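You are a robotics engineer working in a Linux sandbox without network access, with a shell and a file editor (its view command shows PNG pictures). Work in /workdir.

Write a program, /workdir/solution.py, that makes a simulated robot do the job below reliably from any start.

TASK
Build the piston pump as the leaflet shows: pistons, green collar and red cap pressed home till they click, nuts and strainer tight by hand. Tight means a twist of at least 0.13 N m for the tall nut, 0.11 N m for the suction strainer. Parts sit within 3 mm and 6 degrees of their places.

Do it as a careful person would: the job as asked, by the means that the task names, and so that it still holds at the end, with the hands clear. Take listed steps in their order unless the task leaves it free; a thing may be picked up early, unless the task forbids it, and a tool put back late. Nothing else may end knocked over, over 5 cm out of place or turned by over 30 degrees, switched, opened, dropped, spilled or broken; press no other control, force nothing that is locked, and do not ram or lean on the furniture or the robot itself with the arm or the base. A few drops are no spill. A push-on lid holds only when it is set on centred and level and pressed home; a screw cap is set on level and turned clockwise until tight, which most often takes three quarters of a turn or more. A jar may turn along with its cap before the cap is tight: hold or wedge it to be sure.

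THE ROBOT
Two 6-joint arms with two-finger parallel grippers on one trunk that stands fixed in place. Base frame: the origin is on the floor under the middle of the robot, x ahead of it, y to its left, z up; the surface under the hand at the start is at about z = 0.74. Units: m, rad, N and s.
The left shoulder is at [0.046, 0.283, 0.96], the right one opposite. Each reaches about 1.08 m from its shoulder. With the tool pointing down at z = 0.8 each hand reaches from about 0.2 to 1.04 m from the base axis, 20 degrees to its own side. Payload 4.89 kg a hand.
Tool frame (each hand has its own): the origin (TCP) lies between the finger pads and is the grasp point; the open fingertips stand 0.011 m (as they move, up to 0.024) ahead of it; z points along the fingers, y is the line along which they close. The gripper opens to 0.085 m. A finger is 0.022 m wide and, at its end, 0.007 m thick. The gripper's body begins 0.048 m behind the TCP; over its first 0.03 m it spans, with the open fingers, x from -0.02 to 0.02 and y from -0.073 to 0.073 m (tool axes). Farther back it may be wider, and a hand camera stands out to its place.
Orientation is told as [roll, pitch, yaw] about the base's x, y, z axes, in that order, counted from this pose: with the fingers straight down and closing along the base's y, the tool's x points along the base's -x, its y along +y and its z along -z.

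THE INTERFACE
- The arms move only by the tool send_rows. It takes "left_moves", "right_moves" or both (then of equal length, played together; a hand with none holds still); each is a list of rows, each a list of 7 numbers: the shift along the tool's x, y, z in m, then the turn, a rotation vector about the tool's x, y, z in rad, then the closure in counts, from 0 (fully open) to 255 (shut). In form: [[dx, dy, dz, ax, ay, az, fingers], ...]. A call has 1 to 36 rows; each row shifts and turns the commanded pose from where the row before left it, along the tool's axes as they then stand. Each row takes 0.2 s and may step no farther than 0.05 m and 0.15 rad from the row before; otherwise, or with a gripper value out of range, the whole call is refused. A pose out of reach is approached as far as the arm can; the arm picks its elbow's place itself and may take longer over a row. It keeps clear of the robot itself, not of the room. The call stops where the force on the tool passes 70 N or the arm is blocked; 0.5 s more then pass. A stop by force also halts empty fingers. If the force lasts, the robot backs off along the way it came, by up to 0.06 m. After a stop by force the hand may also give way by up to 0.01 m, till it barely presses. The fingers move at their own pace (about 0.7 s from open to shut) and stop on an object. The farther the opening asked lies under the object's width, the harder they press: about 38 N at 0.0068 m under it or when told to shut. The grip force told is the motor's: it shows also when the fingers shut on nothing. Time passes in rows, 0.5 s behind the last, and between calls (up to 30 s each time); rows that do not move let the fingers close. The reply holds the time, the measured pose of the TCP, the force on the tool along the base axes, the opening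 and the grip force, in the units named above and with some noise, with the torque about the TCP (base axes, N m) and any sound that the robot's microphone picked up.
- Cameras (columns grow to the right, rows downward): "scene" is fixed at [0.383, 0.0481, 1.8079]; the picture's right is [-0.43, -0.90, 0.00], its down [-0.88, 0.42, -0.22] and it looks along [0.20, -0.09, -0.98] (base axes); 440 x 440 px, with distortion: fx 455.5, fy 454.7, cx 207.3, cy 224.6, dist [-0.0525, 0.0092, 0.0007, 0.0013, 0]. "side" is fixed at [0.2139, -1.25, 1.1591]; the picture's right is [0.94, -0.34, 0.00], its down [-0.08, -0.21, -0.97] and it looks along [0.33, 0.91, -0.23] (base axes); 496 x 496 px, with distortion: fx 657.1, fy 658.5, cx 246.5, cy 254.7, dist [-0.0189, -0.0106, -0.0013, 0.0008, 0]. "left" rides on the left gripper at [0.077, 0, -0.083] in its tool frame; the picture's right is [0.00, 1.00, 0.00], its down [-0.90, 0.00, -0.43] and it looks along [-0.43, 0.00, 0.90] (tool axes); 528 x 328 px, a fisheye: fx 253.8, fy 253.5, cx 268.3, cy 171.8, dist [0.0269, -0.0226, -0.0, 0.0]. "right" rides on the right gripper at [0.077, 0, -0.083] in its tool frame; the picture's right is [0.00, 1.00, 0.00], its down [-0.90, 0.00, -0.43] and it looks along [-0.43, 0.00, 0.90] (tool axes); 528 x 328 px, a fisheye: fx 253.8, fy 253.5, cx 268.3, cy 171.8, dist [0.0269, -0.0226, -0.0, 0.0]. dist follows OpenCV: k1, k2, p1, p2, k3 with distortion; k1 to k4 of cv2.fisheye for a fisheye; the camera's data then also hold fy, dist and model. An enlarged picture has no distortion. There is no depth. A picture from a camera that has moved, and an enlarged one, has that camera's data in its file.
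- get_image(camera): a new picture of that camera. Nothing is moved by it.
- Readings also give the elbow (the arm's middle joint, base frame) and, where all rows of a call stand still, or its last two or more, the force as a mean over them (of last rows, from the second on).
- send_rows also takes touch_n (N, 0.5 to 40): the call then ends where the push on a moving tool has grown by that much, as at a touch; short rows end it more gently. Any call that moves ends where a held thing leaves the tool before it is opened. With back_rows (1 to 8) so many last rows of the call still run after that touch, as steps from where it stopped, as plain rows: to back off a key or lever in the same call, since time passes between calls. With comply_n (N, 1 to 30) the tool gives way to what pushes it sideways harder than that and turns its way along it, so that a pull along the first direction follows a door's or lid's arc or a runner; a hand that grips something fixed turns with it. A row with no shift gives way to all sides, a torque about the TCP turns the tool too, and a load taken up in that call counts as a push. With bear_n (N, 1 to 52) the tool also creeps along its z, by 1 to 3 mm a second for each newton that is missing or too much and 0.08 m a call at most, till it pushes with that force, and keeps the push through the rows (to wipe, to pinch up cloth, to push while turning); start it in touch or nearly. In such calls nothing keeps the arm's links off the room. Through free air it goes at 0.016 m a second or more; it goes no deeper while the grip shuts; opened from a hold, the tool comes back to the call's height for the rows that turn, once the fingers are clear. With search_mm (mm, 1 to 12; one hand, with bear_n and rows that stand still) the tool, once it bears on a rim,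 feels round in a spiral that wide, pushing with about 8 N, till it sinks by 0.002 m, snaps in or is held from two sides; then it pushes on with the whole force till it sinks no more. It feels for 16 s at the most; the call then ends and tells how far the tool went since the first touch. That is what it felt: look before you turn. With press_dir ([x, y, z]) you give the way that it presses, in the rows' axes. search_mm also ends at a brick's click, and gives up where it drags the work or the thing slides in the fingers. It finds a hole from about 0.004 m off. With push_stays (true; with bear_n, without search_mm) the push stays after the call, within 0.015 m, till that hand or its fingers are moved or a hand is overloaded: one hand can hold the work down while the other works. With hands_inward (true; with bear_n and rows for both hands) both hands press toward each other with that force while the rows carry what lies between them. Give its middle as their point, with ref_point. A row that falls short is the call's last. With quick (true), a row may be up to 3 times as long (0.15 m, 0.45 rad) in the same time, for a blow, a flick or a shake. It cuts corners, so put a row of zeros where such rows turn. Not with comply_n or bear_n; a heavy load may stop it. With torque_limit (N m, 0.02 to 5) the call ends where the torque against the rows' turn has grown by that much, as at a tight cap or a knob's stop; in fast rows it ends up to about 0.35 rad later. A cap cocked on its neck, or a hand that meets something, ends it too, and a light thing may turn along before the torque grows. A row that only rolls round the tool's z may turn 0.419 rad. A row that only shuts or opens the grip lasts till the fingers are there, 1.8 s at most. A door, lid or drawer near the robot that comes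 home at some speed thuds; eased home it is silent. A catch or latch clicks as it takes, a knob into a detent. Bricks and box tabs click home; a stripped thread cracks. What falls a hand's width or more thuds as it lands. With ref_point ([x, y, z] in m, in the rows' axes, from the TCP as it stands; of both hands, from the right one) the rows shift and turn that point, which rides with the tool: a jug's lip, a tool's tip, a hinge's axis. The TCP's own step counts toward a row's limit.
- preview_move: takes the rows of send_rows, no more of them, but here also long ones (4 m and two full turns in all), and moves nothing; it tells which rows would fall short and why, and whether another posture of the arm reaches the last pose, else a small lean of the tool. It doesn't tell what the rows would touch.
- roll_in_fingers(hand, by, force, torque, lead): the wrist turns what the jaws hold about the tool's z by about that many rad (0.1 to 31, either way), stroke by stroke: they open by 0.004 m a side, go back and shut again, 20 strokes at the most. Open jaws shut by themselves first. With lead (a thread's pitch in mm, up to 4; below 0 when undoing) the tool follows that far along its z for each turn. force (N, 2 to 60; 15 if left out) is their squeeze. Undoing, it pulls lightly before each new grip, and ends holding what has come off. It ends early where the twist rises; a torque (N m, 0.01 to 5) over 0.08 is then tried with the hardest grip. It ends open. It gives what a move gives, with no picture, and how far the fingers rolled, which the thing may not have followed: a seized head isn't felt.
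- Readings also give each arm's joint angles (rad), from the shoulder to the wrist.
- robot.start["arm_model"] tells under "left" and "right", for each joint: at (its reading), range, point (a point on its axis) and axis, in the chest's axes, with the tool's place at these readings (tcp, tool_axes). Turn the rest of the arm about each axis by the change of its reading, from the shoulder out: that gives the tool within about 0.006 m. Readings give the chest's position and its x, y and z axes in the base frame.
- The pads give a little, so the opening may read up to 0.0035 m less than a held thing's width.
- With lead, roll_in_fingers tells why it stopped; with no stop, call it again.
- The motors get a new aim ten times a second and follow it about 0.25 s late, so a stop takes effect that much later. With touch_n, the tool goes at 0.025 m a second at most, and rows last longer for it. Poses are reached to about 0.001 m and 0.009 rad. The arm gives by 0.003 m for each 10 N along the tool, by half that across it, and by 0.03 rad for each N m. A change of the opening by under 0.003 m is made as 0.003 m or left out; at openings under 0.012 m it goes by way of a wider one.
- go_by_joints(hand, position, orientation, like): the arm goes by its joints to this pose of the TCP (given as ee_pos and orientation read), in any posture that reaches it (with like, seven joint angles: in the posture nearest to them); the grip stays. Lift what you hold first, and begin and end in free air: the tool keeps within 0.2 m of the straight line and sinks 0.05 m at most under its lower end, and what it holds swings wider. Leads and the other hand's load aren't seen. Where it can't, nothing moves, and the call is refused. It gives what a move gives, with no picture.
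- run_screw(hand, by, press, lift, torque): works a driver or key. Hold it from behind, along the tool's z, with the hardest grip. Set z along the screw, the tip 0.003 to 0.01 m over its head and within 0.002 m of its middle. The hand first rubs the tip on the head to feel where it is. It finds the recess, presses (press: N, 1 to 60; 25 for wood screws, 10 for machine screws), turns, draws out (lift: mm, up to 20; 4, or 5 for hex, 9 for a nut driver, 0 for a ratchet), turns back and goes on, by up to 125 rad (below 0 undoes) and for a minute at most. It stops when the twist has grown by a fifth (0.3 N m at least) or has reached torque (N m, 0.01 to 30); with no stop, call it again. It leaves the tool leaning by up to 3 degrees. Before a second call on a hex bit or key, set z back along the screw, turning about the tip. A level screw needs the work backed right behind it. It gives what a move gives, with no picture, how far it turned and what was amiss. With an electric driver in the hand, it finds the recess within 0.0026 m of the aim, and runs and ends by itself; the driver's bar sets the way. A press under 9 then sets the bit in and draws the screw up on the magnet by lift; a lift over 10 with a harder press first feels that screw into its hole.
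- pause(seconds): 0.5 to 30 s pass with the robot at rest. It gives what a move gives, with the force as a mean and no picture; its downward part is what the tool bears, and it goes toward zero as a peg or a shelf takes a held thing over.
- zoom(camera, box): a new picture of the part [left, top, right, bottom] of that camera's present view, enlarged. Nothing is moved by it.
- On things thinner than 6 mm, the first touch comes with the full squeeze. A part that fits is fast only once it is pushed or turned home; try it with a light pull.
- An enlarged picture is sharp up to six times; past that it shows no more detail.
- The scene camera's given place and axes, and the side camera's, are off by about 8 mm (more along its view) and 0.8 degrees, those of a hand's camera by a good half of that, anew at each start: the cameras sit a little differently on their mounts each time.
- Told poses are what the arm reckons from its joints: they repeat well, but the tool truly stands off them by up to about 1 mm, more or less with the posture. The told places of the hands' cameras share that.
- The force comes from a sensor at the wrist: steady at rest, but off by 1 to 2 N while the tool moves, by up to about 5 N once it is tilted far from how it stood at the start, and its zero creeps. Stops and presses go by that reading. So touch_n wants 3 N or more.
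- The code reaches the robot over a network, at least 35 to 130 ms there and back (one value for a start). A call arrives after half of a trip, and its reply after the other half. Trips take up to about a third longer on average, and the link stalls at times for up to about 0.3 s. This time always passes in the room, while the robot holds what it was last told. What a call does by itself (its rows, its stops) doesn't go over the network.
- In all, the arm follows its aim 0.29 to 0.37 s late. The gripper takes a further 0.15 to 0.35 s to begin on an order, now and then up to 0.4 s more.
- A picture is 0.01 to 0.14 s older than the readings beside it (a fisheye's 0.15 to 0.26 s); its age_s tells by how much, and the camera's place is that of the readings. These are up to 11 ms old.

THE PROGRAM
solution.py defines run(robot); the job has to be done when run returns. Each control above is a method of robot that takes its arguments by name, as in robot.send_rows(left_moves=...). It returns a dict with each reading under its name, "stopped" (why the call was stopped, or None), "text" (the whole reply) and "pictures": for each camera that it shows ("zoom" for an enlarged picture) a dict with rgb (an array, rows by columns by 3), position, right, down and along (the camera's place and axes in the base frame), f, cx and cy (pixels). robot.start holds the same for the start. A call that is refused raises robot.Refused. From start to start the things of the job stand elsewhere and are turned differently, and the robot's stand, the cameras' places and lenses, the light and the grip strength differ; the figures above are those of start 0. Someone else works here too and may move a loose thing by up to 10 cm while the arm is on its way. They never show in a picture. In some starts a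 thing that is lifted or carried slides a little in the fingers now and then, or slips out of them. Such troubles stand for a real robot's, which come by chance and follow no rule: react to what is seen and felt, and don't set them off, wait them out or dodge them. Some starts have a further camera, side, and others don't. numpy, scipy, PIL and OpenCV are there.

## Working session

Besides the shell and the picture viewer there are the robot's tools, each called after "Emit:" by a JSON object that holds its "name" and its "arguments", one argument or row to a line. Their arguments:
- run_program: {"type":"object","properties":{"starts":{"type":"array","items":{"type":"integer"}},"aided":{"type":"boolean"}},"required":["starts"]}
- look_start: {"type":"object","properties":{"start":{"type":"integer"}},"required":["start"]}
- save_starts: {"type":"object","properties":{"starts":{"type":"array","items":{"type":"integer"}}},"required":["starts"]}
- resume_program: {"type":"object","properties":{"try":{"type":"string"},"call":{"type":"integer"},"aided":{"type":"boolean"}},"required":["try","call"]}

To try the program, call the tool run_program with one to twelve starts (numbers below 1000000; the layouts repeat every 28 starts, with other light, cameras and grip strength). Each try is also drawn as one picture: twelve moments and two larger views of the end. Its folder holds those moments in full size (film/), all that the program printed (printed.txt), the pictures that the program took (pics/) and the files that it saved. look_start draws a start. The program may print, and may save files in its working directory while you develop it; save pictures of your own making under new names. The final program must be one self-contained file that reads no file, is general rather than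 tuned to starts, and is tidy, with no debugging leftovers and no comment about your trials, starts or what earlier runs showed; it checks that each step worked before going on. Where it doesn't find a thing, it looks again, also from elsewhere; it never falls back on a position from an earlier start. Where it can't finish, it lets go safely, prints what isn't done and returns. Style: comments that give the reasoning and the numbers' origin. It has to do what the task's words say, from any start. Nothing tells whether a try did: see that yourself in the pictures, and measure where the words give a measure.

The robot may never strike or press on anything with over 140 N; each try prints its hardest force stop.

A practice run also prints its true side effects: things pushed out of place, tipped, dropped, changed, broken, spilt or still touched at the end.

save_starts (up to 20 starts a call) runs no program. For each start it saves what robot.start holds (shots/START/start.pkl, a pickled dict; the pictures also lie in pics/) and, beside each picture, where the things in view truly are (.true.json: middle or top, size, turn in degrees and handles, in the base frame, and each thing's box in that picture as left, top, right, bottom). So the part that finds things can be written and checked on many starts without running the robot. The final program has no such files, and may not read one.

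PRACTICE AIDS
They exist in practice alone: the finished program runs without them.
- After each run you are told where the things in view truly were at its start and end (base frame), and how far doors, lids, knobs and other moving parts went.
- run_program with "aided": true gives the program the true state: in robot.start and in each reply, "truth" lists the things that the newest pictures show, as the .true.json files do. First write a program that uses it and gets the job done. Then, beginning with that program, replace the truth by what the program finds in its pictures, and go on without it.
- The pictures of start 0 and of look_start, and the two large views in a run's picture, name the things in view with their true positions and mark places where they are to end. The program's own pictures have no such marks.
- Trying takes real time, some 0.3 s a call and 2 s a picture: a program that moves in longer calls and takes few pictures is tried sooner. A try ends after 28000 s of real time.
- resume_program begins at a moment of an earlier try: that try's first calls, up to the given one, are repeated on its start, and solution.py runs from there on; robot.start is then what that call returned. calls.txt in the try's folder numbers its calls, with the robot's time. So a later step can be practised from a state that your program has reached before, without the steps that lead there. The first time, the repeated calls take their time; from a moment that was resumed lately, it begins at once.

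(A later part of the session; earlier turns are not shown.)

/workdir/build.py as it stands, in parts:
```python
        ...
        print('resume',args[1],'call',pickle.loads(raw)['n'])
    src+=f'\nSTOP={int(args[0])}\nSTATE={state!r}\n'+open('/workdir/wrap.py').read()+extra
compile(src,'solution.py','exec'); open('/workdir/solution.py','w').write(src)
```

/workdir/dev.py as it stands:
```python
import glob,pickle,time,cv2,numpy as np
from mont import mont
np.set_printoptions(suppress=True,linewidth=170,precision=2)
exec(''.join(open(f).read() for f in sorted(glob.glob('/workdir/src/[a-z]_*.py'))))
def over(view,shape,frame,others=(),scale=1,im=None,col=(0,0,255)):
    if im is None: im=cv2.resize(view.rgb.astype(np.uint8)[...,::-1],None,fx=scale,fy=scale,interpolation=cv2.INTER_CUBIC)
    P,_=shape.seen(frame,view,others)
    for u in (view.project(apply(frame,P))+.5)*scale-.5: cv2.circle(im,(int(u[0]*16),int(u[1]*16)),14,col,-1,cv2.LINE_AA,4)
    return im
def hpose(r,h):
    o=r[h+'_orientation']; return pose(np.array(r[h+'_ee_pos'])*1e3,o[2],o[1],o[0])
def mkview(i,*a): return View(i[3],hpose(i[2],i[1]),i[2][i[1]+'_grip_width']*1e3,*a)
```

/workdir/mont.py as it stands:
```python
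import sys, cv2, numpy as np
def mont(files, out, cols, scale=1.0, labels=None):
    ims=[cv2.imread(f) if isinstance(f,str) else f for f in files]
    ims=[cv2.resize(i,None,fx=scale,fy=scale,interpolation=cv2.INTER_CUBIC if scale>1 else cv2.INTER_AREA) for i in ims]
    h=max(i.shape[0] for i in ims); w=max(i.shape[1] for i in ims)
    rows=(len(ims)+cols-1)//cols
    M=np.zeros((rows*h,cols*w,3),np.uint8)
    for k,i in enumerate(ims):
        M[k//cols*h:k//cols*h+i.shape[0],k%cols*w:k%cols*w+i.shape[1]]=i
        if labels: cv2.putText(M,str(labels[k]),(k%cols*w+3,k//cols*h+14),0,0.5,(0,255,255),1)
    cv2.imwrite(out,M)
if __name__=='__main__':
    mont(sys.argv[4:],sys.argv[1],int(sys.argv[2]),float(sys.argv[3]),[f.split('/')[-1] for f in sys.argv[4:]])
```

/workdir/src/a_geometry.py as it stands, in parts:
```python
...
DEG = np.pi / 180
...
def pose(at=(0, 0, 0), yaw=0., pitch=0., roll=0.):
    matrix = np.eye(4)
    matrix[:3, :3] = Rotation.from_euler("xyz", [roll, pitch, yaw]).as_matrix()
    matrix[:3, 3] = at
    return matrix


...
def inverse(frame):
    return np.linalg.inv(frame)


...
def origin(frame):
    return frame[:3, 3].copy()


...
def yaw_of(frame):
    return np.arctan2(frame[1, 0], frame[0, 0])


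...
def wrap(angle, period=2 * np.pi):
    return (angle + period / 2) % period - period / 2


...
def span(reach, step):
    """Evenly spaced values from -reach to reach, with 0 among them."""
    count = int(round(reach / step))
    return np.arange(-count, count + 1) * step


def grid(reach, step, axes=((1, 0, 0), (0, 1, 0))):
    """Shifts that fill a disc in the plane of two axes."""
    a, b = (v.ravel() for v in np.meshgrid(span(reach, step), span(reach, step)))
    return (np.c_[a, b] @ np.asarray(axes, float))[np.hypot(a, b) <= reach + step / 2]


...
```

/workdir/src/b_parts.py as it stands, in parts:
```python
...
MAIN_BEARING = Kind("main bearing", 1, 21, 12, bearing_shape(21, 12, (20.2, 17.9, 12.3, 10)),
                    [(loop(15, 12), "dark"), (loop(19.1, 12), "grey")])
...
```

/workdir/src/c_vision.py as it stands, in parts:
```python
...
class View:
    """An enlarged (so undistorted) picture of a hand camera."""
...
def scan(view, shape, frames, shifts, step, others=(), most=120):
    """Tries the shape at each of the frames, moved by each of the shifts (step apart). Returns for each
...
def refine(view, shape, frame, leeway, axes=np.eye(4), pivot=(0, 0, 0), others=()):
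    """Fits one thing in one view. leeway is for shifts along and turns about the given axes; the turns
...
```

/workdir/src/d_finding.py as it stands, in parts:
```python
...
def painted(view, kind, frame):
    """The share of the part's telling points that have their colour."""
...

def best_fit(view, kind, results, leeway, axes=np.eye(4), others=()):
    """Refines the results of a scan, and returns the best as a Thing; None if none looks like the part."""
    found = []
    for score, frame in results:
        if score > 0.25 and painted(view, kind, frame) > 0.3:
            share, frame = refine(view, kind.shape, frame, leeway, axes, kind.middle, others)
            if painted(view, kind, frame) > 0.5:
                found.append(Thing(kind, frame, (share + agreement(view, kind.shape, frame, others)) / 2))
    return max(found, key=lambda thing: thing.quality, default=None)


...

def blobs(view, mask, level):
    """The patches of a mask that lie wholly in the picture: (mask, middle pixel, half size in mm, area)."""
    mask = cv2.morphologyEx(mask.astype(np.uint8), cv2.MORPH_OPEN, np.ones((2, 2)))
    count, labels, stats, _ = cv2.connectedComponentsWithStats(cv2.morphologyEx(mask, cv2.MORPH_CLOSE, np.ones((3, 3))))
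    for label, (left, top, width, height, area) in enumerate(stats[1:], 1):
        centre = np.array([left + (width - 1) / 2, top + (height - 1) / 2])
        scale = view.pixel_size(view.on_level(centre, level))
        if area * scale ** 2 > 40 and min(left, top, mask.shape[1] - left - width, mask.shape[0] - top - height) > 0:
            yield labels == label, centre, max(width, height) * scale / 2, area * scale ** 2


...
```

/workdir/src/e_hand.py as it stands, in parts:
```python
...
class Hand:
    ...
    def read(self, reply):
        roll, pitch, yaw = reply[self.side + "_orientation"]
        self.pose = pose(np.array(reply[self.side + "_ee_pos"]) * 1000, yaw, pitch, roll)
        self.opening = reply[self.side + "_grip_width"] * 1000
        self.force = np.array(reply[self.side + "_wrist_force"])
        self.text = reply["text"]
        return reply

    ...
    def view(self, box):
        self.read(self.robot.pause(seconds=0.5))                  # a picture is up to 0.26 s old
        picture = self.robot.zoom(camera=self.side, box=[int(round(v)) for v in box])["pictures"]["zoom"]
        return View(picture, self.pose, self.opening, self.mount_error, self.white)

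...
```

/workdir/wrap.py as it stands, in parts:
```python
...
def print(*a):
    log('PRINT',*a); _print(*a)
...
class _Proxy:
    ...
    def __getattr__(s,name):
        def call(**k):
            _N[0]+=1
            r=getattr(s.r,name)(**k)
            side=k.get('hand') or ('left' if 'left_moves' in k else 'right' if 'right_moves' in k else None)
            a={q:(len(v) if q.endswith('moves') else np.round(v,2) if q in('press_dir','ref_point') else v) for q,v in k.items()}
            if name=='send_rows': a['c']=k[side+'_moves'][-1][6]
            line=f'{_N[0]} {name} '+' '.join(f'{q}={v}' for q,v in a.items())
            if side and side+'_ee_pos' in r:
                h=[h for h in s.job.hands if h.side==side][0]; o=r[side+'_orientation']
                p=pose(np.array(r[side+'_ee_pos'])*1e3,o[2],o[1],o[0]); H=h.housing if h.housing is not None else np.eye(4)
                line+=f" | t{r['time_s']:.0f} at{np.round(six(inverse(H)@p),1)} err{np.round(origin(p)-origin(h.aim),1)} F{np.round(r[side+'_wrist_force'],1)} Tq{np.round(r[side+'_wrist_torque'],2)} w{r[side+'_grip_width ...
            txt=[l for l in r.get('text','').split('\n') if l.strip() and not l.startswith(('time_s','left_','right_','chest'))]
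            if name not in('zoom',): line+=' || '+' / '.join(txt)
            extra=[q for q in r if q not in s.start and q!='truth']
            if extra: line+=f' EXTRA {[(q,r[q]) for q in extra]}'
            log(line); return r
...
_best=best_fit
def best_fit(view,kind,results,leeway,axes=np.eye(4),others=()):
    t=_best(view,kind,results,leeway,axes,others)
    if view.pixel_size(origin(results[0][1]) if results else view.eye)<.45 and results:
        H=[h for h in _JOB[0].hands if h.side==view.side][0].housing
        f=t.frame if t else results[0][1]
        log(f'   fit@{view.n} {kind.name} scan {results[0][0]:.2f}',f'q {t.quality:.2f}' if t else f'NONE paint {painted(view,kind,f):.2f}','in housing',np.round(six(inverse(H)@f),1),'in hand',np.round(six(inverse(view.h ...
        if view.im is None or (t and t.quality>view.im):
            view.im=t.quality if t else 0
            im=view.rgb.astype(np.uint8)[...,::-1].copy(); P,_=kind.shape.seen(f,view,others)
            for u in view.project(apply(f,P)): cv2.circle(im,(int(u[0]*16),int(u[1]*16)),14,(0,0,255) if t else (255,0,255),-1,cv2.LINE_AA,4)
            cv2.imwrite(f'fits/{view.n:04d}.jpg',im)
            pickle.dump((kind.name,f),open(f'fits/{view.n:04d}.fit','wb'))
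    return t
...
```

```bash
cd /workdir && grep -n -E "^cal|^stock|====" runs/011_start0/log.txt | cut -c1-900; sed -n '/checkpoint 0/,/checkpoint 2/p' runs/011_start0/log.txt | grep -v -E "pause|zoom" | cut -c1-330
```

```text
36:cal left [ 1.12  1.17  7.42 -0.06  0.58 -0.2 ] [635.88 -15.08 739.25   0.06   0.     0.  ] [147.54 144.44 142.  ]
37:cal right [ 2.91 -1.1  -0.22  0.23 -0.47  0.58] [634.07 -15.78 739.78  -0.14   0.     0.  ] [163.99 170.66 170.52]
63:stock [('collector ring', 0.96, array([  50., -404.,   15.]), 0), ('piston rack', 0.95, array([108., 235.,  14.]), 0), ('red cap', 0.93, array([-105., -197.,    8.]), 0), ('main bearing', 0.93, array([-26., 340.,   6.]), 0), ('tall nut', 0.9, array([  54., -198.,   26.]), 35), ('tall nut', 0.9, array([   7., -210.,   23.]), 0), ('tall nut', 0.87, array([   4., -261.,   23.]), 0), ('suction strainer', 0.86, array([-160.,  -66.,   19.]), 0), ('cam bearing', 0.86, array([-172.,  174.,    7.]), 0), ('pump element', 0.8, array([-130.,  100.,   13.]), 0), ('pump element', 0.79, array([ 60., 337.,  13.]), 0), ('transfer tube', 0.79, array([ -66., -205.,   16.]), 0), ('green collar', 0.78, array([-60., 153.,   4.]), 0), ('camshaft', 0.78, array([ 119., -168.,   33.]), 0), ('pump element', 0.77, array([ 29., 170.,  13.]), 0), ('transfer tube', 0.76, array([ -80., -319.,   16.]), 0), ('transfer
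64:==== checkpoint 0 call 60 real 91s
99:==== checkpoint 1 call 91 real 120s
134:==== checkpoint 2 call 122 real 181s
169:==== checkpoint 3 call 153 real 222s
197:==== checkpoint 4 call 177 real 262s
==== checkpoint 0 call 60 real 91s
61 send_rows right_moves=6 c=0 | t116 at[-233.  -534.5  310.5    0.3   -0.1    0.1] err[-0.2  0.3  0.3] F[ 0.3  0.3 -0.2] Tq[-0.04  0.05  0.  ] w85.2 f0.0 || right joints allow a turn about the tool's z of: [3.665, -2.269] EXTRA [("right joints allow a turn about the tool's z of", [3.665, -2.269])]
62 send_rows left_moves=1 c=1 | t117 at[-235.8  565.   311.8   -0.2    0.1   -0.1] err[-0.5 -0.3  1. ] F[-0.2 -0.9  1. ] Tq[ 0.13 -0.02 -0.01] w85.2 f0.1 || left joints allow a turn about the tool's z of: [2.269, -3.665] EXTRA [('left_mean force', [-0.28, -0.85, 0.96]), ('right_mean force', [0.37, 0.28, -0.15]), ("left joints al
63 send_rows left_moves=13 c=1 | t120 at[-26.6 340.4  94.5  -0.2   0.1  -0.1] err[-0.5  0.1  1. ] F[0.  0.1 0.6] Tq[-0.02  0.02  0.  ] w85.2 f0.0 || left joints allow a turn about the tool's z of: [2.967, -3.142] EXTRA [("left joints allow a turn about the tool's z of", [2.967, -3.142])]
   fit@65 main bearing scan 0.96 q 0.98 in housing [-25.  340.7  -0.   -0.1   0.    0. ] in hand [  1.9   0.3 -94.6   0.1  -0.1   0.1]
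66 send_rows left_moves=1 c=100 | t123 at[-27.3 339.6  94.3  -0.2   0.1  -0.1] err[-1.2 -0.7  0.8] F[0.1 0.5 1. ] Tq[-0.06  0.02  0.  ] w52.5 f0.1 || left joints allow a turn about the tool's z of: [2.967, -3.142] EXTRA [('left_mean force', [-0.06, 0.46, 0.95]), ('right_mean force', [0.31, 0.29, -0.21]), ("left joints allow a tu
67 send_rows left_moves=2 c=100 | t124 at[-25.6 340.4  41.6  -0.2   0.1  -0.1] err[-0.6 -0.3  1.1] F[-0.1  0.5  0.6] Tq[-0.08  0.    0.  ] w52.5 f0.1 || left joints allow a turn about the tool's z of: [2.967, -3.142] EXTRA [("left joints allow a turn about the tool's z of", [2.967, -3.142])]
68 send_rows left_moves=2 c=100 | t125 at[-26.  340.3  40.2  -0.2   0.1  -0.1] err[-1.  -0.4 -0.3] F[-0.4  0.7  0.6] Tq[-0.11 -0.05  0.01] w52.5 f0.1 || left joints allow a turn about the tool's z of: [2.967, -3.142] EXTRA [("left joints allow a turn about the tool's z of", [2.967, -3.142])]
69 send_rows left_moves=2 c=100 | t126 at[-24.7 340.9  40.2  -0.2   0.1  -0.1] err[ 0.3  0.2 -0.3] F[-0.2  0.6  0.5] Tq[-0.08 -0.03  0.  ] w52.5 f0.0 || left joints allow a turn about the tool's z of: [2.967, -3.142] EXTRA [("left joints allow a turn about the tool's z of", [2.967, -3.142])]
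70 send_rows left_moves=2 c=100 | t128 at[-24.7 340.8  41.2  -0.2   0.1  -0.1] err[0.3 0.1 0.7] F[-0.5  0.2  0.6] Tq[-0.03 -0.06  0.  ] w52.5 f0.0 || left joints allow a turn about the tool's z of: [2.967, -3.142] EXTRA [("left joints allow a turn about the tool's z of", [2.967, -3.142])]
71 send_rows left_moves=2 c=100 | t129 at[-24.7 340.8  40.2  -0.2   0.1  -0.1] err[ 0.3  0.1 -0.3] F[-0.6  0.2  0.4] Tq[-0.02 -0.08  0.  ] w52.5 f0.0 || left joints allow a turn about the tool's z of: [2.967, -3.142] EXTRA [("left joints allow a turn about the tool's z of", [2.967, -3.142])]
72 send_rows left_moves=5 touch_n=5.0 c=100 | t130 at[-25.3 341.1  27.   -0.2   0.1  -0.1] err[-0.3  0.4 -0.5] F[-0.5  0.   0.8] Tq[ 0.   -0.06  0.01] w52.5 f0.0 || left joints allow a turn about the tool's z of: [2.967, -3.142] EXTRA [("left joints allow a turn about the tool's z of", [2.967, -3.142])]
73 send_rows left_moves=2 c=100 | t132 at[-24.4 340.9  27.9  -0.2   0.1  -0.1] err[0.6 0.2 0.4] F[-0.1  0.3  0.9] Tq[-0.04 -0.01  0.  ] w52.5 f0.0 || left joints allow a turn about the tool's z of: [2.967, -3.142] EXTRA [("left joints allow a turn about the tool's z of", [2.967, -3.142])]
74 send_rows left_moves=2 c=100 | t133 at[-25.5 340.4  27.4  -0.2   0.1  -0.1] err[-0.5 -0.3 -0.1] F[-0.4  0.1  1.1] Tq[-0.01 -0.05  0.  ] w52.5 f0.1 || left joints allow a turn about the tool's z of: [2.967, -3.142] EXTRA [("left joints allow a turn about the tool's z of", [2.967, -3.142])]
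75 send_rows left_moves=2 c=100 | t134 at[-25.5 340.5  27.4  -0.2   0.1  -0.1] err[-0.5 -0.2 -0.1] F[-0.4  0.   1.4] Tq[ 0.   -0.05  0.  ] w52.5 f0.1 || left joints allow a turn about the tool's z of: [2.967, -3.142] EXTRA [("left joints allow a turn about the tool's z of", [2.967, -3.142])]
76 send_rows left_moves=2 c=100 | t135 at[-24.2 341.1  27.3  -0.2   0.1  -0.1] err[ 0.8  0.4 -0.2] F[-0.4 -0.1  0.6] Tq[ 0.01 -0.05  0.  ] w52.5 f0.1 || left joints allow a turn about the tool's z of: [2.967, -3.142] EXTRA [("left joints allow a turn about the tool's z of", [2.967, -3.142])]
77 send_rows left_moves=1 c=153 | t137 at[-24.2 341.   27.4  -0.2   0.1  -0.1] err[ 0.8  0.3 -0.1] F[-0.5 -0.2  1. ] Tq[ 0.03 -0.05  0.  ] w41.7 f37.5 || left joints allow a turn about the tool's z of: [2.967, -3.142] EXTRA [('left_mean force', [-0.41, -0.39, 0.96]), ('right_mean force', [0.59, 0.26, -0.2]), ("left joints allow 
78 send_rows left_moves=19 c=153 | t142 at[ 1.1  0.2 71.7 -0.2  0.  -0.1] err[0.3 0.2 0.3] F[-0.3  0.8  0.4] Tq[-0.11 -0.05  0.  ] w41.7 f37.2 || left joints allow a turn about the tool's z of: [3.491, -2.443] EXTRA [("left joints allow a turn about the tool's z of", [3.491, -2.443])]
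   fit@80 main bearing scan 0.69 q 0.40 in housing [ 4.9  0.2 38.7 -0.1 -3.2 -0. ] in hand [  3.7   0.1 -32.8   0.1  -3.3   0.1]
81 send_rows left_moves=1 c=153 | t144 at[ 1.   0.4 64.3 -0.2  0.  -0.1] err[ 0.2  0.4 -0.1] F[-0.7  1.   0.3] Tq[-0.14 -0.08  0.  ] w41.7 f37.2 || left joints allow a turn about the tool's z of: [3.491, -2.443] EXTRA [("left joints allow a turn about the tool's z of", [3.491, -2.443])]
82 send_rows left_moves=2 c=153 | t145 at[ 0.9  0.4 64.4 -0.2  0.1 -0.1] err[ 0.1  0.4 -0. ] F[-0.5  1.   0.3] Tq[-0.14 -0.06  0.01] w41.7 f37.2 || left joints allow a turn about the tool's z of: [3.491, -2.443] EXTRA [("left joints allow a turn about the tool's z of", [3.491, -2.443])]
83 send_rows left_moves=2 c=153 | t146 at[ 0.6 -0.6 64.2 -0.2  0.1 -0.1] err[-0.2 -0.6 -0.2] F[-0.2  0.7  0.1] Tq[-0.1  -0.01  0.  ] w41.7 f36.8 || left joints allow a turn about the tool's z of: [3.491, -2.443] EXTRA [("left joints allow a turn about the tool's z of", [3.491, -2.443])]
84 send_rows left_moves=2 c=153 | t148 at[ 0.8  0.4 64.9 -0.2  0.1 -0.1] err[0.  0.4 0.5] F[-0.6  0.6 -0.1] Tq[-0.09 -0.08  0.  ] w41.7 f37.2 || left joints allow a turn about the tool's z of: [3.491, -2.443] EXTRA [("left joints allow a turn about the tool's z of", [3.491, -2.443])]
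85 send_rows left_moves=2 c=153 | t149 at[ 0.8  0.4 64.8 -0.2  0.1 -0.1] err[0.  0.4 0.4] F[-0.3  0.8  0. ] Tq[-0.11 -0.03  0.  ] w41.7 f36.6 || left joints allow a turn about the tool's z of: [3.491, -2.443] EXTRA [("left joints allow a turn about the tool's z of", [3.491, -2.443])]
86 send_rows left_moves=5 touch_n=5.0 c=153 | t150 at[ 1.2 -0.2 57.4 -0.2  0.1 -0.2] err[ 0.4 -0.2 -0. ] F[ 0.5 -1.4  0. ] Tq[-0.09 -0.05  0.01] w41.7 f36.8 || left joints allow a turn about the tool's z of: [3.491, -2.443] EXTRA [("left joints allow a turn about the tool's z of", [3.491, -2.443])]
87 send_rows left_moves=1 c=109 | t152 at[ 1.2 -0.2 57.4 -0.2  0.1 -0.2] err[ 0.4 -0.2 -0. ] F[-0.2  0.4  1.2] Tq[-0.05 -0.02  0.  ] w49.2 f0.0 || left joints allow a turn about the tool's z of: [3.491, -2.443] EXTRA [('left_mean force', [-0.05, 0.06, 0.97]), ('right_mean force', [0.53, -0.14, -0.47]), ("left joints allow a turn
88 send_rows left_moves=2 c=109 | t154 at[  0.8  -0.  102.4  -0.2   0.1  -0.2] err[ 0. -0. -0.] F[-0.3  0.8  0.3] Tq[-0.12 -0.04 -0.02] w49.2 f0.0 || left joints allow a turn about the tool's z of: [3.491, -2.443] EXTRA [("left joints allow a turn about the tool's z of", [3.491, -2.443])]
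89 send_rows left_moves=3 c=109 | t155 at[ -0.1   0.2 149.6  -0.2   0.   -0.2] err[-0.1  0.2 -0.4] F[-0.8  0.1  0.6] Tq[-0.02 -0.1   0.  ] w49.2 f0.0 || left joints allow a turn about the tool's z of: [3.491, -2.443] EXTRA [("left joints allow a turn about the tool's z of", [3.491, -2.443])]
   fit@91 main bearing scan 0.95 q 0.97 in housing [ 0.   0.5 27.1 -0.   0.3 -0.1] in hand [   0.3    0.9 -122.3    0.2    0.2    0.2]
==== checkpoint 1 call 91 real 120s
92 send_rows left_moves=1 c=1 | t158 at[  0.    0.2 149.6  -0.2   0.1  -0.2] err[ 0.   0.2 -0.4] F[-0.7  0.1  0.3] Tq[-0.02 -0.09  0.  ] w85.2 f0.0 || left joints allow a turn about the tool's z of: [3.491, -2.443] EXTRA [('left_mean force', [-0.68, 0.14, 0.53]), ('right_mean force', [0.43, -0.3, -0.5]), ("left joints allow a tu
93 send_rows left_moves=7 c=1 | t160 at[-129.2  100.3  107.1   -8.     0.    -0.1] err[ 0.2  0.2 -0.4] F[-0.2  0.2  1.4] Tq[-0.04 -0.03  0.01] w85.2 f0.1 || left joints allow a turn about the tool's z of: [3.316, -2.793] EXTRA [("left joints allow a turn about the tool's z of", [3.316, -2.793])]
   fit@95 pump element scan 0.80 q 0.81 in housing [-128.5  101.3    0.    -9.4    0.    -0. ] in hand [   0.5    1.4 -107.1   -1.4    0.     0.1]
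96 send_rows left_moves=1 c=135 | t163 at[-129.2  100.2  107.2   -8.     0.    -0.1] err[ 0.2  0.1 -0.3] F[0.  0.3 1.2] Tq[-0.05  0.01  0.  ] w39.9 f0.0 || left joints allow a turn about the tool's z of: [3.316, -2.793] EXTRA [('left_mean force', [-0.09, 0.28, 1.23]), ('right_mean force', [0.36, 0.16, -0.31]), ("left joints allo
97 send_rows left_moves=2 c=135 | t164 at[-122.1   99.8   55.9   -9.5    0.1    0. ] err[ 0.5 -0.5  0.1] F[-0.7  0.3  0.5] Tq[-0.05 -0.09  0.01] w39.9 f0.1 || left joints allow a turn about the tool's z of: [3.142, -2.793] EXTRA [("left joints allow a turn about the tool's z of", [3.142, -2.793])]
98 send_rows left_moves=2 c=135 | t165 at[-123.   100.6   55.9   -9.5    0.1    0. ] err[-0.4  0.3  0.1] F[-0.1  0.2  0.3] Tq[-0.03 -0.01  0.01] w39.9 f0.0 || left joints allow a turn about the tool's z of: [3.142, -2.793] EXTRA [("left joints allow a turn about the tool's z of", [3.142, -2.793])]
99 send_rows left_moves=2 c=135 | t166 at[-123.   100.6   55.9   -9.5    0.1    0. ] err[-0.4  0.3  0.1] F[0.  0.3 0.2] Tq[-0.05  0.    0.01] w39.9 f0.1 || left joints allow a turn about the tool's z of: [3.142, -2.793] EXTRA [("left joints allow a turn about the tool's z of", [3.142, -2.793])]
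100 send_rows left_moves=2 c=135 | t168 at[-122.   100.    55.9   -9.5    0.1    0. ] err[ 0.6 -0.3  0.1] F[-0.4  0.   0.3] Tq[ 0.   -0.06  0.01] w39.9 f0.0 || left joints allow a turn about the tool's z of: [3.142, -2.793] EXTRA [("left joints allow a turn about the tool's z of", [3.142, -2.793])]
101 send_rows left_moves=2 c=135 | t169 at[-123.3  100.6   54.9   -9.5    0.1    0. ] err[-0.7  0.3 -0.9] F[-0.6  0.   0.9] Tq[-0.01 -0.09  0.01] w39.9 f0.0 || left joints allow a turn about the tool's z of: [3.142, -2.793] EXTRA [("left joints allow a turn about the tool's z of", [3.142, -2.793])]
102 send_rows left_moves=7 touch_n=5.0 c=135 | t171 at[-123.2  100.5   35.3   -9.5    0.1    0. ] err[-0.6  0.2 -0.5] F[-0.1  0.2  0.7] Tq[-0.03 -0.01  0.01] w39.9 f0.1 || left joints allow a turn about the tool's z of: [3.142, -2.793] EXTRA [("left joints allow a turn about the tool's z of", [3.142, -2.793])]
103 send_rows left_moves=2 c=135 | t172 at[-122.2  100.    35.3   -9.5    0.1    0. ] err[ 0.4 -0.3 -0.5] F[-0.8 -0.2  0.3] Tq[ 0.03 -0.11  0.01] w39.9 f0.1 || left joints allow a turn about the tool's z of: [3.142, -2.793] EXTRA [("left joints allow a turn about the tool's z of", [3.142, -2.793])]
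104 send_rows left_moves=2 c=135 | t173 at[-122.2  100.    35.3   -9.5    0.1    0. ] err[ 0.4 -0.3 -0.5] F[-0.6 -0.1  0.3] Tq[ 0.   -0.08  0.  ] w39.9 f0.1 || left joints allow a turn about the tool's z of: [3.142, -2.793] EXTRA [("left joints allow a turn about the tool's z of", [3.142, -2.793])]
105 send_rows left_moves=2 c=135 | t174 at[-123.2  100.4   36.4   -9.5    0.1    0. ] err[-0.6  0.1  0.6] F[-0.3  0.6  0.8] Tq[-0.08 -0.03  0.  ] w39.9 f0.2 || left joints allow a turn about the tool's z of: [3.142, -2.793] EXTRA [("left joints allow a turn about the tool's z of", [3.142, -2.793])]
106 send_rows left_moves=2 c=135 | t175 at[-123.2  100.4   36.4   -9.5    0.1    0. ] err[-0.6  0.1  0.6] F[-0.1  0.5  0.8] Tq[-0.07 -0.01  0.  ] w39.9 f0.1 || left joints allow a turn about the tool's z of: [3.142, -2.793] EXTRA [("left joints allow a turn about the tool's z of", [3.142, -2.793])]
107 send_rows left_moves=1 c=189 | t177 at[-122.7  101.1   35.4   -9.5    0.1   -0.1] err[-0.1  0.8 -0.4] F[-0.5  0.1  0.9] Tq[-0.01 -0.05  0.01] w30.0 f37.6 || left joints allow a turn about the tool's z of: [3.142, -2.793] EXTRA [('left_mean force', [-0.12, 0.15, 1.0]), ('right_mean force', [0.5, 0.21, -0.42]), ("left joints a
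108 send_rows left_moves=13 c=189 | t181 at[56.8  0.7 94.8  0.1  0.1 -0.3] err[ 0.1  0.7 -0.6] F[-0.2  0.2 -0.9] Tq[-0.02 -0.03  0.  ] w30.0 f37.2 || left joints allow a turn about the tool's z of: [3.491, -2.618] EXTRA [("left joints allow a turn about the tool's z of", [3.491, -2.618])]
   fit@110 pump element scan 0.55 q 0.34 in housing [56.1  0.6 55.9  0.3 -4.1 -0.2] in hand [ -0.7   0.1 -39.    0.2  -4.2   0.1]
111 send_rows left_moves=1 c=189 | t183 at[57.1  0.6 88.   0.1  0.1 -0.3] err[ 0.4  0.6 -0.4] F[-0.9  0.6 -0.2] Tq[-0.08 -0.13  0.01] w30.0 f37.2 || left joints allow a turn about the tool's z of: [3.491, -2.618] EXTRA [("left joints allow a turn about the tool's z of", [3.491, -2.618])]
112 send_rows left_moves=2 c=189 | t184 at[56.6 -0.1 88.7  0.1  0.1 -0.3] err[-0.1 -0.1  0.3] F[-0.5  1.  -0.2] Tq[-0.13 -0.07  0.01] w30.0 f37.4 || left joints allow a turn about the tool's z of: [3.491, -2.618] EXTRA [("left joints allow a turn about the tool's z of", [3.491, -2.618])]
113 send_rows left_moves=2 c=189 | t185 at[56.5 -0.2 88.3  0.1  0.1 -0.3] err[-0.2 -0.2 -0.1] F[-1.   0.7 -0.3] Tq[-0.1  -0.14  0.01] w30.0 f37.3 || left joints allow a turn about the tool's z of: [3.491, -2.618] EXTRA [("left joints allow a turn about the tool's z of", [3.491, -2.618])]
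114 send_rows left_moves=2 c=189 | t186 at[56.5 -0.2 88.4  0.1  0.1 -0.3] err[-0.2 -0.2  0. ] F[-0.8  0.8 -0.3] Tq[-0.11 -0.12  0.  ] w30.0 f38.3 || left joints allow a turn about the tool's z of: [3.491, -2.618] EXTRA [("left joints allow a turn about the tool's z of", [3.491, -2.618])]
115 send_rows left_moves=2 c=189 | t188 at[56.5 -0.2 88.4  0.1  0.1 -0.3] err[-0.2 -0.2  0. ] F[-0.7  1.  -0.3] Tq[-0.14 -0.11  0.01] w30.0 f37.3 || left joints allow a turn about the tool's z of: [3.491, -2.618] EXTRA [("left joints allow a turn about the tool's z of", [3.491, -2.618])]
116 send_rows left_moves=14 touch_n=5.0 c=189 | t189 at[56.9 -0.4 82.8 -0.   0.1 -0.4] err[ 0.2 -0.4 14.4] F[-1.1 -0.3 -1.2] Tq[-0.1  -0.1  -0.01] w30.0 f38.0 || left joints allow a turn about the tool's z of: [3.491, -2.618] / stopped in row 7 (left hand): the force on the tool changed by as much as was asked; the commanded pos
117 send_rows left_moves=8 bear_n=12 press_dir=[-0.    0.01  1.  ] search_mm=3 c=189 | t208 at[56.9 -1.7 69.4  0.2 -0.7  0.6] err[  0.   -1.3 -13.4] F[1.8 4.8 4.7] Tq[ 0.01 -0.09  0.  ] w30.0 f38.0 || left joints allow a turn about the tool's z of: [3.491, -2.618] / the left tool went since the first touch: [-0.0003, -0.0014, -0
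118 send_rows left_moves=1 c=144 | t210 at[56.9 -1.7 69.4  0.2 -0.7  0.6] err[0. 0. 0.] F[-0.7  0.2  0.4] Tq[-0.05 -0.09  0.  ] w36.9 f0.1 || left joints allow a turn about the tool's z of: [3.491, -2.618] EXTRA [('left_mean force', [-0.61, 0.26, 0.33]), ('right_mean force', [0.91, -0.39, -0.77]), ("left joints allow a turn abou
119 send_rows left_moves=2 c=144 | t211 at[ 55.1  -2.8 111.7  -0.3  -0.6   0.6] err[-1.8 -1.1 -2.7] F[-1.  -0.1  0.3] Tq[ 0.   -0.13  0.  ] w36.9 f0.1 || left joints allow a turn about the tool's z of: [3.491, -2.618] EXTRA [("left joints allow a turn about the tool's z of", [3.491, -2.618])]
120 send_rows left_moves=2 c=144 | t212 at[ 49.9  -1.7 146.9  -0.3   0.2  -0.2] err[-1.  -1.7 -3.1] F[-0.3  0.4  0.2] Tq[-0.06 -0.03  0.  ] w36.9 f0.1 || left joints allow a turn about the tool's z of: [3.491, -2.618] EXTRA [("left joints allow a turn about the tool's z of", [3.491, -2.618])]
   fit@122 pump element scan 0.85 q 0.82 in housing [51.4 -0.9 34.   0.1  0.1 -0.4] in hand [   2.6    0.4 -112.8    0.5   -0.1   -0.3]
==== checkpoint 2 call 122 real 181s
```

```bash
cd /workdir && python3 - <<'E'
s=open('wrap.py').read()
s=s.replace("not l.startswith(('time_s','left_','right_','chest'))]","not l.startswith(('time_s','left_','right_','chest')) and 'joints allow' not in l]")
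s=s.replace("if q not in s.start and q!='truth']","if q not in s.start and q!='truth' and 'joints allow' not in q and 'mean force' not in q]")
s=s.replace("""line=f'{_N[0]} {name} '+""","""line=f'{_N[0]} {name.replace("send_rows","")} '+""")
s=s.replace("""f'{q}={v}' for q,v""","""f'{q.replace("_moves","")}={v}' for q,v""")
open('wrap.py','w').write(s)
E
for r in 011_start0 011_start2; do grep -E "touch_n|bear_n" runs/$r/log.txt | grep -E "stopped|since" | sed -e 's/left joints allow[^/]*\///' -e 's/EXTRA.*//' | cut -c1-620; done; grep -h "fit@" runs/011_start2/log.txt | cut -c1-150
python3 mont.py v/a.png 4 0.75 $(for n in $(grep -h -o "fit@[0-9]*" runs/011_start0/log.txt | cut -c5- | sed -n '2,3p;5,6p;8,9p;11,12p'); do printf "runs/011_start0/fits/%04d.jpg " $n; done)
```

```text
116 send_rows left_moves=14 touch_n=5.0 c=189 | t189 at[56.9 -0.4 82.8 -0.   0.1 -0.4] err[ 0.2 -0.4 14.4] F[-1.1 -0.3 -1.2] Tq[-0.1  -0.1  -0.01] w30.0 f38.0 ||  stopped in row 7 (left hand): the force on the tool changed by as much as was asked; the commanded pose now lies on the row's line, as far along as the tool got 
117 send_rows left_moves=8 bear_n=12 press_dir=[-0.    0.01  1.  ] search_mm=3 c=189 | t208 at[56.9 -1.7 69.4  0.2 -0.7  0.6] err[  0.   -1.3 -13.4] F[1.8 4.8 4.7] Tq[ 0.01 -0.09  0.  ] w30.0 f38.0 ||  the left tool went since the first touch: [-0.0003, -0.0014, -0.0002] 
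147 send_rows left_moves=14 touch_n=5.0 c=189 | t251 at[-29.   49.3  84.6 118.7   0.    0.2] err[-0.8  0.4 15.2] F[-1.6  0.3  0.5] Tq[-0.02 -0.05  0.02] w30.0 f37.8 ||  stopped in row 7 (left hand): the force on the tool changed by as much as was asked; the commanded pose now lies on the row's line, as far along as the tool got 
148 send_rows left_moves=8 bear_n=12 press_dir=[ 0. -0.  1.] search_mm=3 c=189 | t254 at[-29.4  49.   70.5 119.2   0.2  -0.2] err[ -0.4  -0.3 -14.1] F[-1.3  0.1  1.6] Tq[-0.04 -0.09  0.01] w30.0 f38.3 ||  the left tool went since the first touch: [-0.0011, 0.0004, -0.0148] / stopped in row 8 (left hand): it sank and bears again, or is held from two sides; the commanded pose is now the measured one 
171 send_rows left_moves=14 touch_n=5.0 c=189 | t292 at[ -28.1  -50.    86.1 -119.6    0.3   -0.1] err[ 0.5 -0.4 17.2] F[-0.7  0.4  0.1] Tq[-0.06 -0.09  0.02] w30.0 f37.1 ||  stopped in row 6 (left hand): the force on the tool changed by as much as was asked; the commanded pose now lies on the row's line, as far along as the tool got 
172 send_rows left_moves=8 bear_n=12 press_dir=[-0.  0.  1.] search_mm=3 c=189 | t296 at[ -30.3  -51.8   69.9 -119.6    0.1   -0.2] err[ -2.2  -1.8 -16.2] F[-1.3  0.5  1. ] Tq[-0.06 -0.09  0.  ] w30.0 f37.8 ||  the left tool went since the first touch: [-0.0019, -0.0018, -0.016] / stopped in row 8 (left hand): it sank and bears again, or is held from two sides; the commanded pose is now the measured one 
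145 send_rows right_moves=14 touch_n=5.0 c=189 | t230 at[-27.5  48.1  85.8 120.3  -0.4  -0.1] err[ 0.8 -0.9 15.8] F[ 1.4  0.4 -0.8] Tq[-0.05 -0.03 -0.02] w30.0 f37.3 || right joints allow a turn about the tool's z of: [4.712, -1.222] / stopped in row 7 (right hand): the force on the tool changed by as much as was asked; the commanded pose now lies on the row's line, as far along as the tool got 
146 send_rows right_moves=8 bear_n=12 press_dir=[0.01 0.   1.  ] search_mm=3 c=189 | t234 at[-27.1  48.6  70.5 120.3   0.1   0.2] err[  0.4   0.5 -15.3] F[ 0.3 -0.5  1. ] Tq[-0.04  0.1   0.01] w30.0 f36.6 || right joints allow a turn about the tool's z of: [4.712, -1.222] / the right tool went since the first touch: [0.0004, 0.0004, -0.0147] / stopped in row 8 (right hand): it sank and bears again, or is held from two sides; the commanded pose is now the measured one 
176 send_rows right_moves=14 touch_n=5.0 c=184 | t274 at[-25.1 -43.2  83.1 -30.4   0.1  -0.4] err[ 0.6  0.7 14.2] F[-0.1  0.7 -1.5] Tq[-0.04  0.04  0.  ] w32.0 f30.8 || right joints allow a turn about the tool's z of: [2.269, -3.665] / stopped in row 7 (right hand): the force on the tool changed by as much as was asked; the commanded pose now lies on the row's line, as far along as the tool got 
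177 send_rows right_moves=8 bear_n=12 press_dir=[-0.    0.01  1.  ] search_mm=3 c=184 | t282 at[-26.  -41.9  69.7 -30.3  -0.6  -0.3] err[ -0.9   1.3 -13.4] F[ 0.1  0.1 -1.6] Tq[-0.04  0.01  0.01] w32.0 f30.1 || right joints allow a turn about the tool's z of: [2.269, -3.665] / the right tool went since the first touch: [-0.0008, 0.0013, 0.0] / stopped in row 8 (right hand): it sank and bears again, or is held from two sides; the commanded pose is now the measured one 
   fit@64 main bearing scan 0.97 q 0.98 in housing [-15.7 185.3  -0.    0.1   0.   -0. ] in hand [ -0.4   0.6 -91.   -0.2   0.    0.1]
   fit@79 main bearing scan 0.86 q 0.92 in housing [ 0.3 -0.  44.4  0.1 -0.   0. ] in hand [  0.1  -0.2 -27.5  -0.2  -0.    0. ]
   fit@90 main bearing scan 0.96 q 0.98 in housing [ 0.5 -0.1 26.5 -0.  -0.1  0. ] in hand [   0.5   -0.3 -122.8    0.3   -0.1   -0.1]
   fit@94 pump element scan 0.83 q 0.84 in housing [ 31.7 270.5   0.    1.2   0.    0. ] in hand [  -2.3   -0.3 -104.7    0.5   -0.1    0.2]
   fit@109 pump element scan 0.80 q 0.82 in housing [50.  -0.4 61.   0.3  0.2  0. ] in hand [ -5.6  -0.1 -35.8   0.1  -0.1   0.3]
   fit@120 pump element scan 0.83 q 0.84 in housing [51.4 -0.1 34.3  0.2 -0.   0.2] in hand [   0.5   -0.5 -116.2   -0.    -0.     0.1]
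   fit@124 pump element scan 0.82 q 0.83 in housing [-97.  231.8   0.   -6.7   0.   -0. ] in hand [  -2.6   -0.9 -105.9    0.9    0.2    0.1]
   fit@139 pump element scan 0.41 q 0.26 in housing [-28.1  50.   56.6 120.1  -3.4   0.1] in hand [  0.3   0.1 -40.8  -0.2  -3.    0.1]
   fit@151 pump element scan 0.79 q 0.82 in housing [-26.   43.6  35.  120.2   0.3   0.1] in hand [   0.1    0.5 -114.6   -0.1    0.2   -0.2]
   fit@155 pump element scan 0.84 q 0.79 in housing [-110.   167.2    0.   -34.3   -0.     0. ] in hand [  -2.5    2.1 -105.4  -90.2    0.1    0.1]
   fit@170 pump element scan 0.68 q 0.54 in housing [ -28.   -43.2   63.4 -120.3   -0.2   -2.2] in hand [ -2.5   0.  -32.5 -89.9   0.2  -2.1]
   fit@182 pump element scan 0.82 q 0.83 in housing [ -26.   -43.1   34.6 -120.3    0.3   -0.2] in hand [  -0.6    1.1 -115.4  -90.     0.5   -0.1]
```

View /workdir/v/a.png

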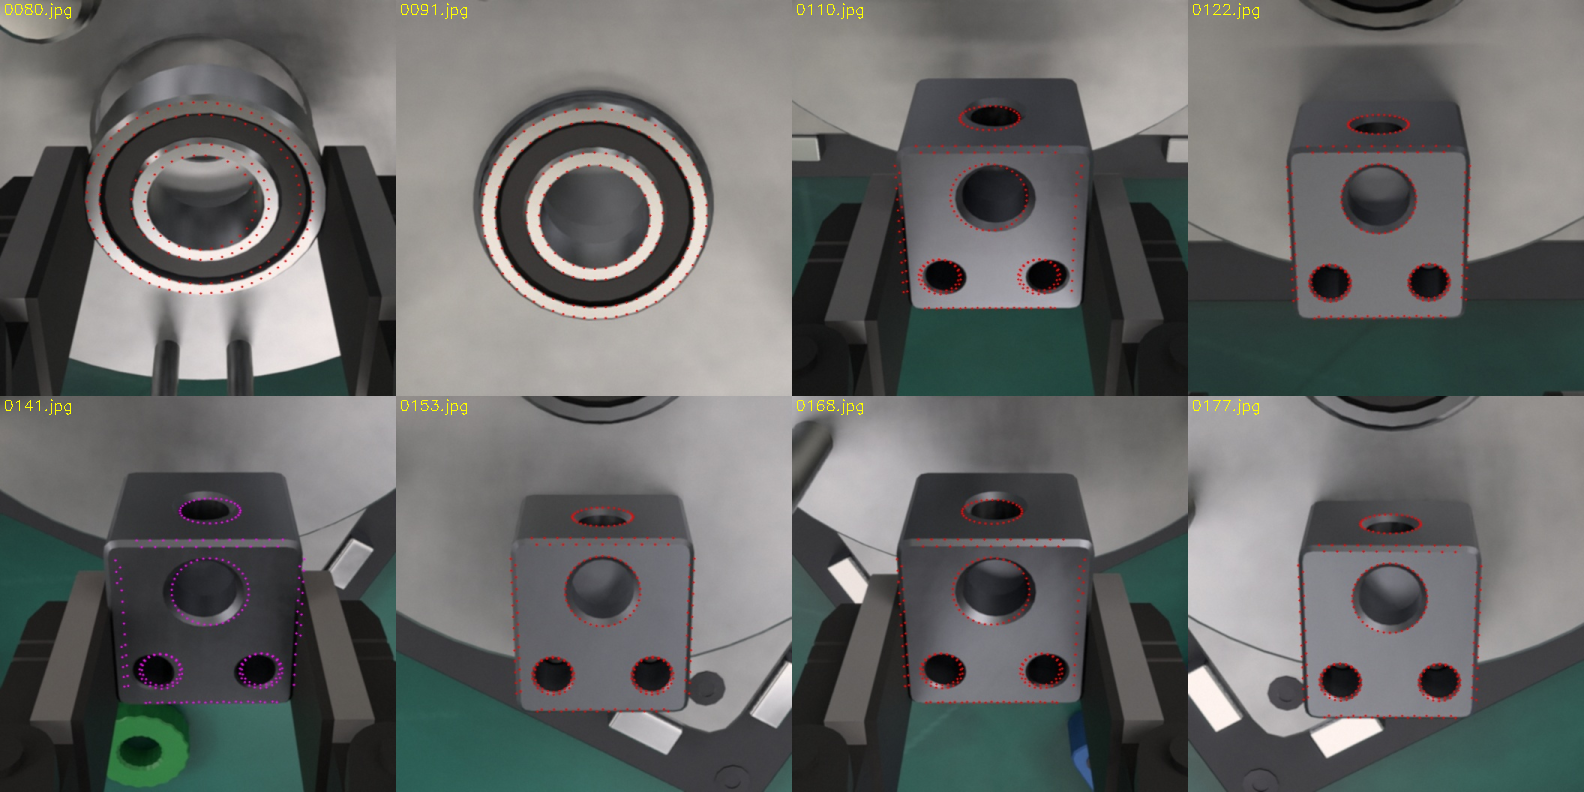

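```bash
cd /workdir && cat >> dev.py <<'E'
def six(f): return np.r_[origin(f),Rotation.from_matrix(f[:3,:3]).as_euler('xyz')[::-1]/DEG]
KINDS={k.name:k for k in list(globals().values()) if isinstance(k,Kind)}
def load(run,n):
    d=pickle.load(open(f'/workdir/runs/{run}/fits/{n:04d}.pkl','rb')); v=View(d['pic'],d['hand'],d['opening'],d['mount'],d['white']); v.housing=d['housing']; v.d=d; v.n=n
    try: name,v.fit=pickle.load(open(f'/workdir/runs/{run}/fits/{n:04d}.fit','rb')); v.kind=KINDS[name]
    except FileNotFoundError: v.kind=v.fit=None
    return v
def views(run):
    return [load(run,int(f[-8:-4])) for f in sorted(glob.glob(f'/workdir/runs/{run}/fits/*.pkl'))]
E
python3 - <<'E'
s=open('/workdir/src/d_finding.py').read()
s=s.replace('''def best_fit(view, kind, results, leeway, axes=np.eye(4), others=()):
    """Refines the results of a scan, and returns the best as a Thing; None if none looks like the part."""
    found = []
    for score, frame in results:
        if score > 0.25 and painted(view, kind, frame) > 0.3:
            share, frame = refine(view, kind.shape, frame, leeway, axes, kind.middle, others)
            if painted(view, kind, frame) > 0.5:
''','''def best_fit(view, kind, results, leeway, axes=np.eye(4), others=(), paint=0.5):
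    """Refines the results of a scan, and returns the best as a Thing; None if none looks like the part."""
    found = []
    for score, frame in results:
        if score > 0.25 and painted(view, kind, frame) >= 0.6 * paint:
            share, frame = refine(view, kind.shape, frame, leeway, axes, kind.middle, others)
            if painted(view, kind, frame) >= paint:
''')
s=s.replace('''def blobs(view''','''def locate_held(view, kind, held):
    """The best match for a part between the fingers. It may have slid along the pads or swung between
    them, and their middle is up to 2 mm off the told one."""
    hand = view.hand_pose
    frames = [hand @ pose(pitch=pitch) @ held for pitch in span(9 * DEG, 3 * DEG)]
    shifts = np.vstack([grid(7, 0.7, ((1, 0, 0), (0, 0, 1))) + (0, y, 0) for y in span(2.1, 0.7)]) @ hand[:3, :3].T
    return best_fit(view, kind, scan(view, kind.shape, frames, shifts, 0.7)[:3], [2, 1, 2, 0.01, 0.1, 0.02], hand, paint=0)


def blobs(view''')
open('/workdir/src/d_finding.py','w').write(s)
s=open('/workdir/wrap.py').read()
s=s.replace("others=()):\n    t=_best(view,kind,results,leeway,axes,others)","others=(),paint=.5):\n    t=_best(view,kind,results,leeway,axes,others,paint)")
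open('/workdir/wrap.py','w').write(s)
E
cat > t7.py <<'E'
from dev import *
for run in('011_start0','011_start2'):
    for v in views(run):
        if v.kind and v.d['opening']<45 and (inverse(v.hand_pose)@v.fit)[2,3]>-60:
            h=inverse(v.hand_pose)@v.fit
            held=pose((0,0,-27.6)) if v.kind is MAIN_BEARING else pose((-6,0,-35.7)) if abs(yaw_of(h))<1 else pose((0,0,-35.6),-90*DEG)
            t=time.time(); f=locate_held(v,v.kind,held); print(run,v.n,v.side if 0 else v.d['side'],v.kind.name,round(f.quality,2),six(inverse(v.hand_pose)@f.frame),round(time.time()-t,2))
E
python3 t7.py
```

```text
011_start0 80 left main bearing 0.91 [ -1.03   1.1  -27.44   0.     0.35  -0.  ] 0.14
011_start0 110 left pump element 0.8 [ -5.23   1.19 -35.28   0.23  -0.22  -0.01] 0.13
011_start0 141 left pump element 0.72 [ -6.4   -1.09 -36.44   0.24  -0.11   0.01] 0.12
011_start0 168 left pump element 0.85 [ -8.82   0.86 -35.7   -0.05  -0.03  -0.02] 0.13
011_start2 79 right main bearing 0.93 [  0.18  -0.22 -27.64  -0.    -0.15  -0.02] 0.13
011_start2 109 right pump element 0.84 [ -5.52  -0.26 -35.84   0.02  -0.13   0.01] 0.13
011_start2 139 right pump element 0.87 [ -3.77   1.72 -36.88  -0.2    0.11  -0.  ] 0.13
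011_start2 170 right pump element 0.72 [  2.19  -0.65 -36.92 -90.04   0.01   1.02] 0.13
```

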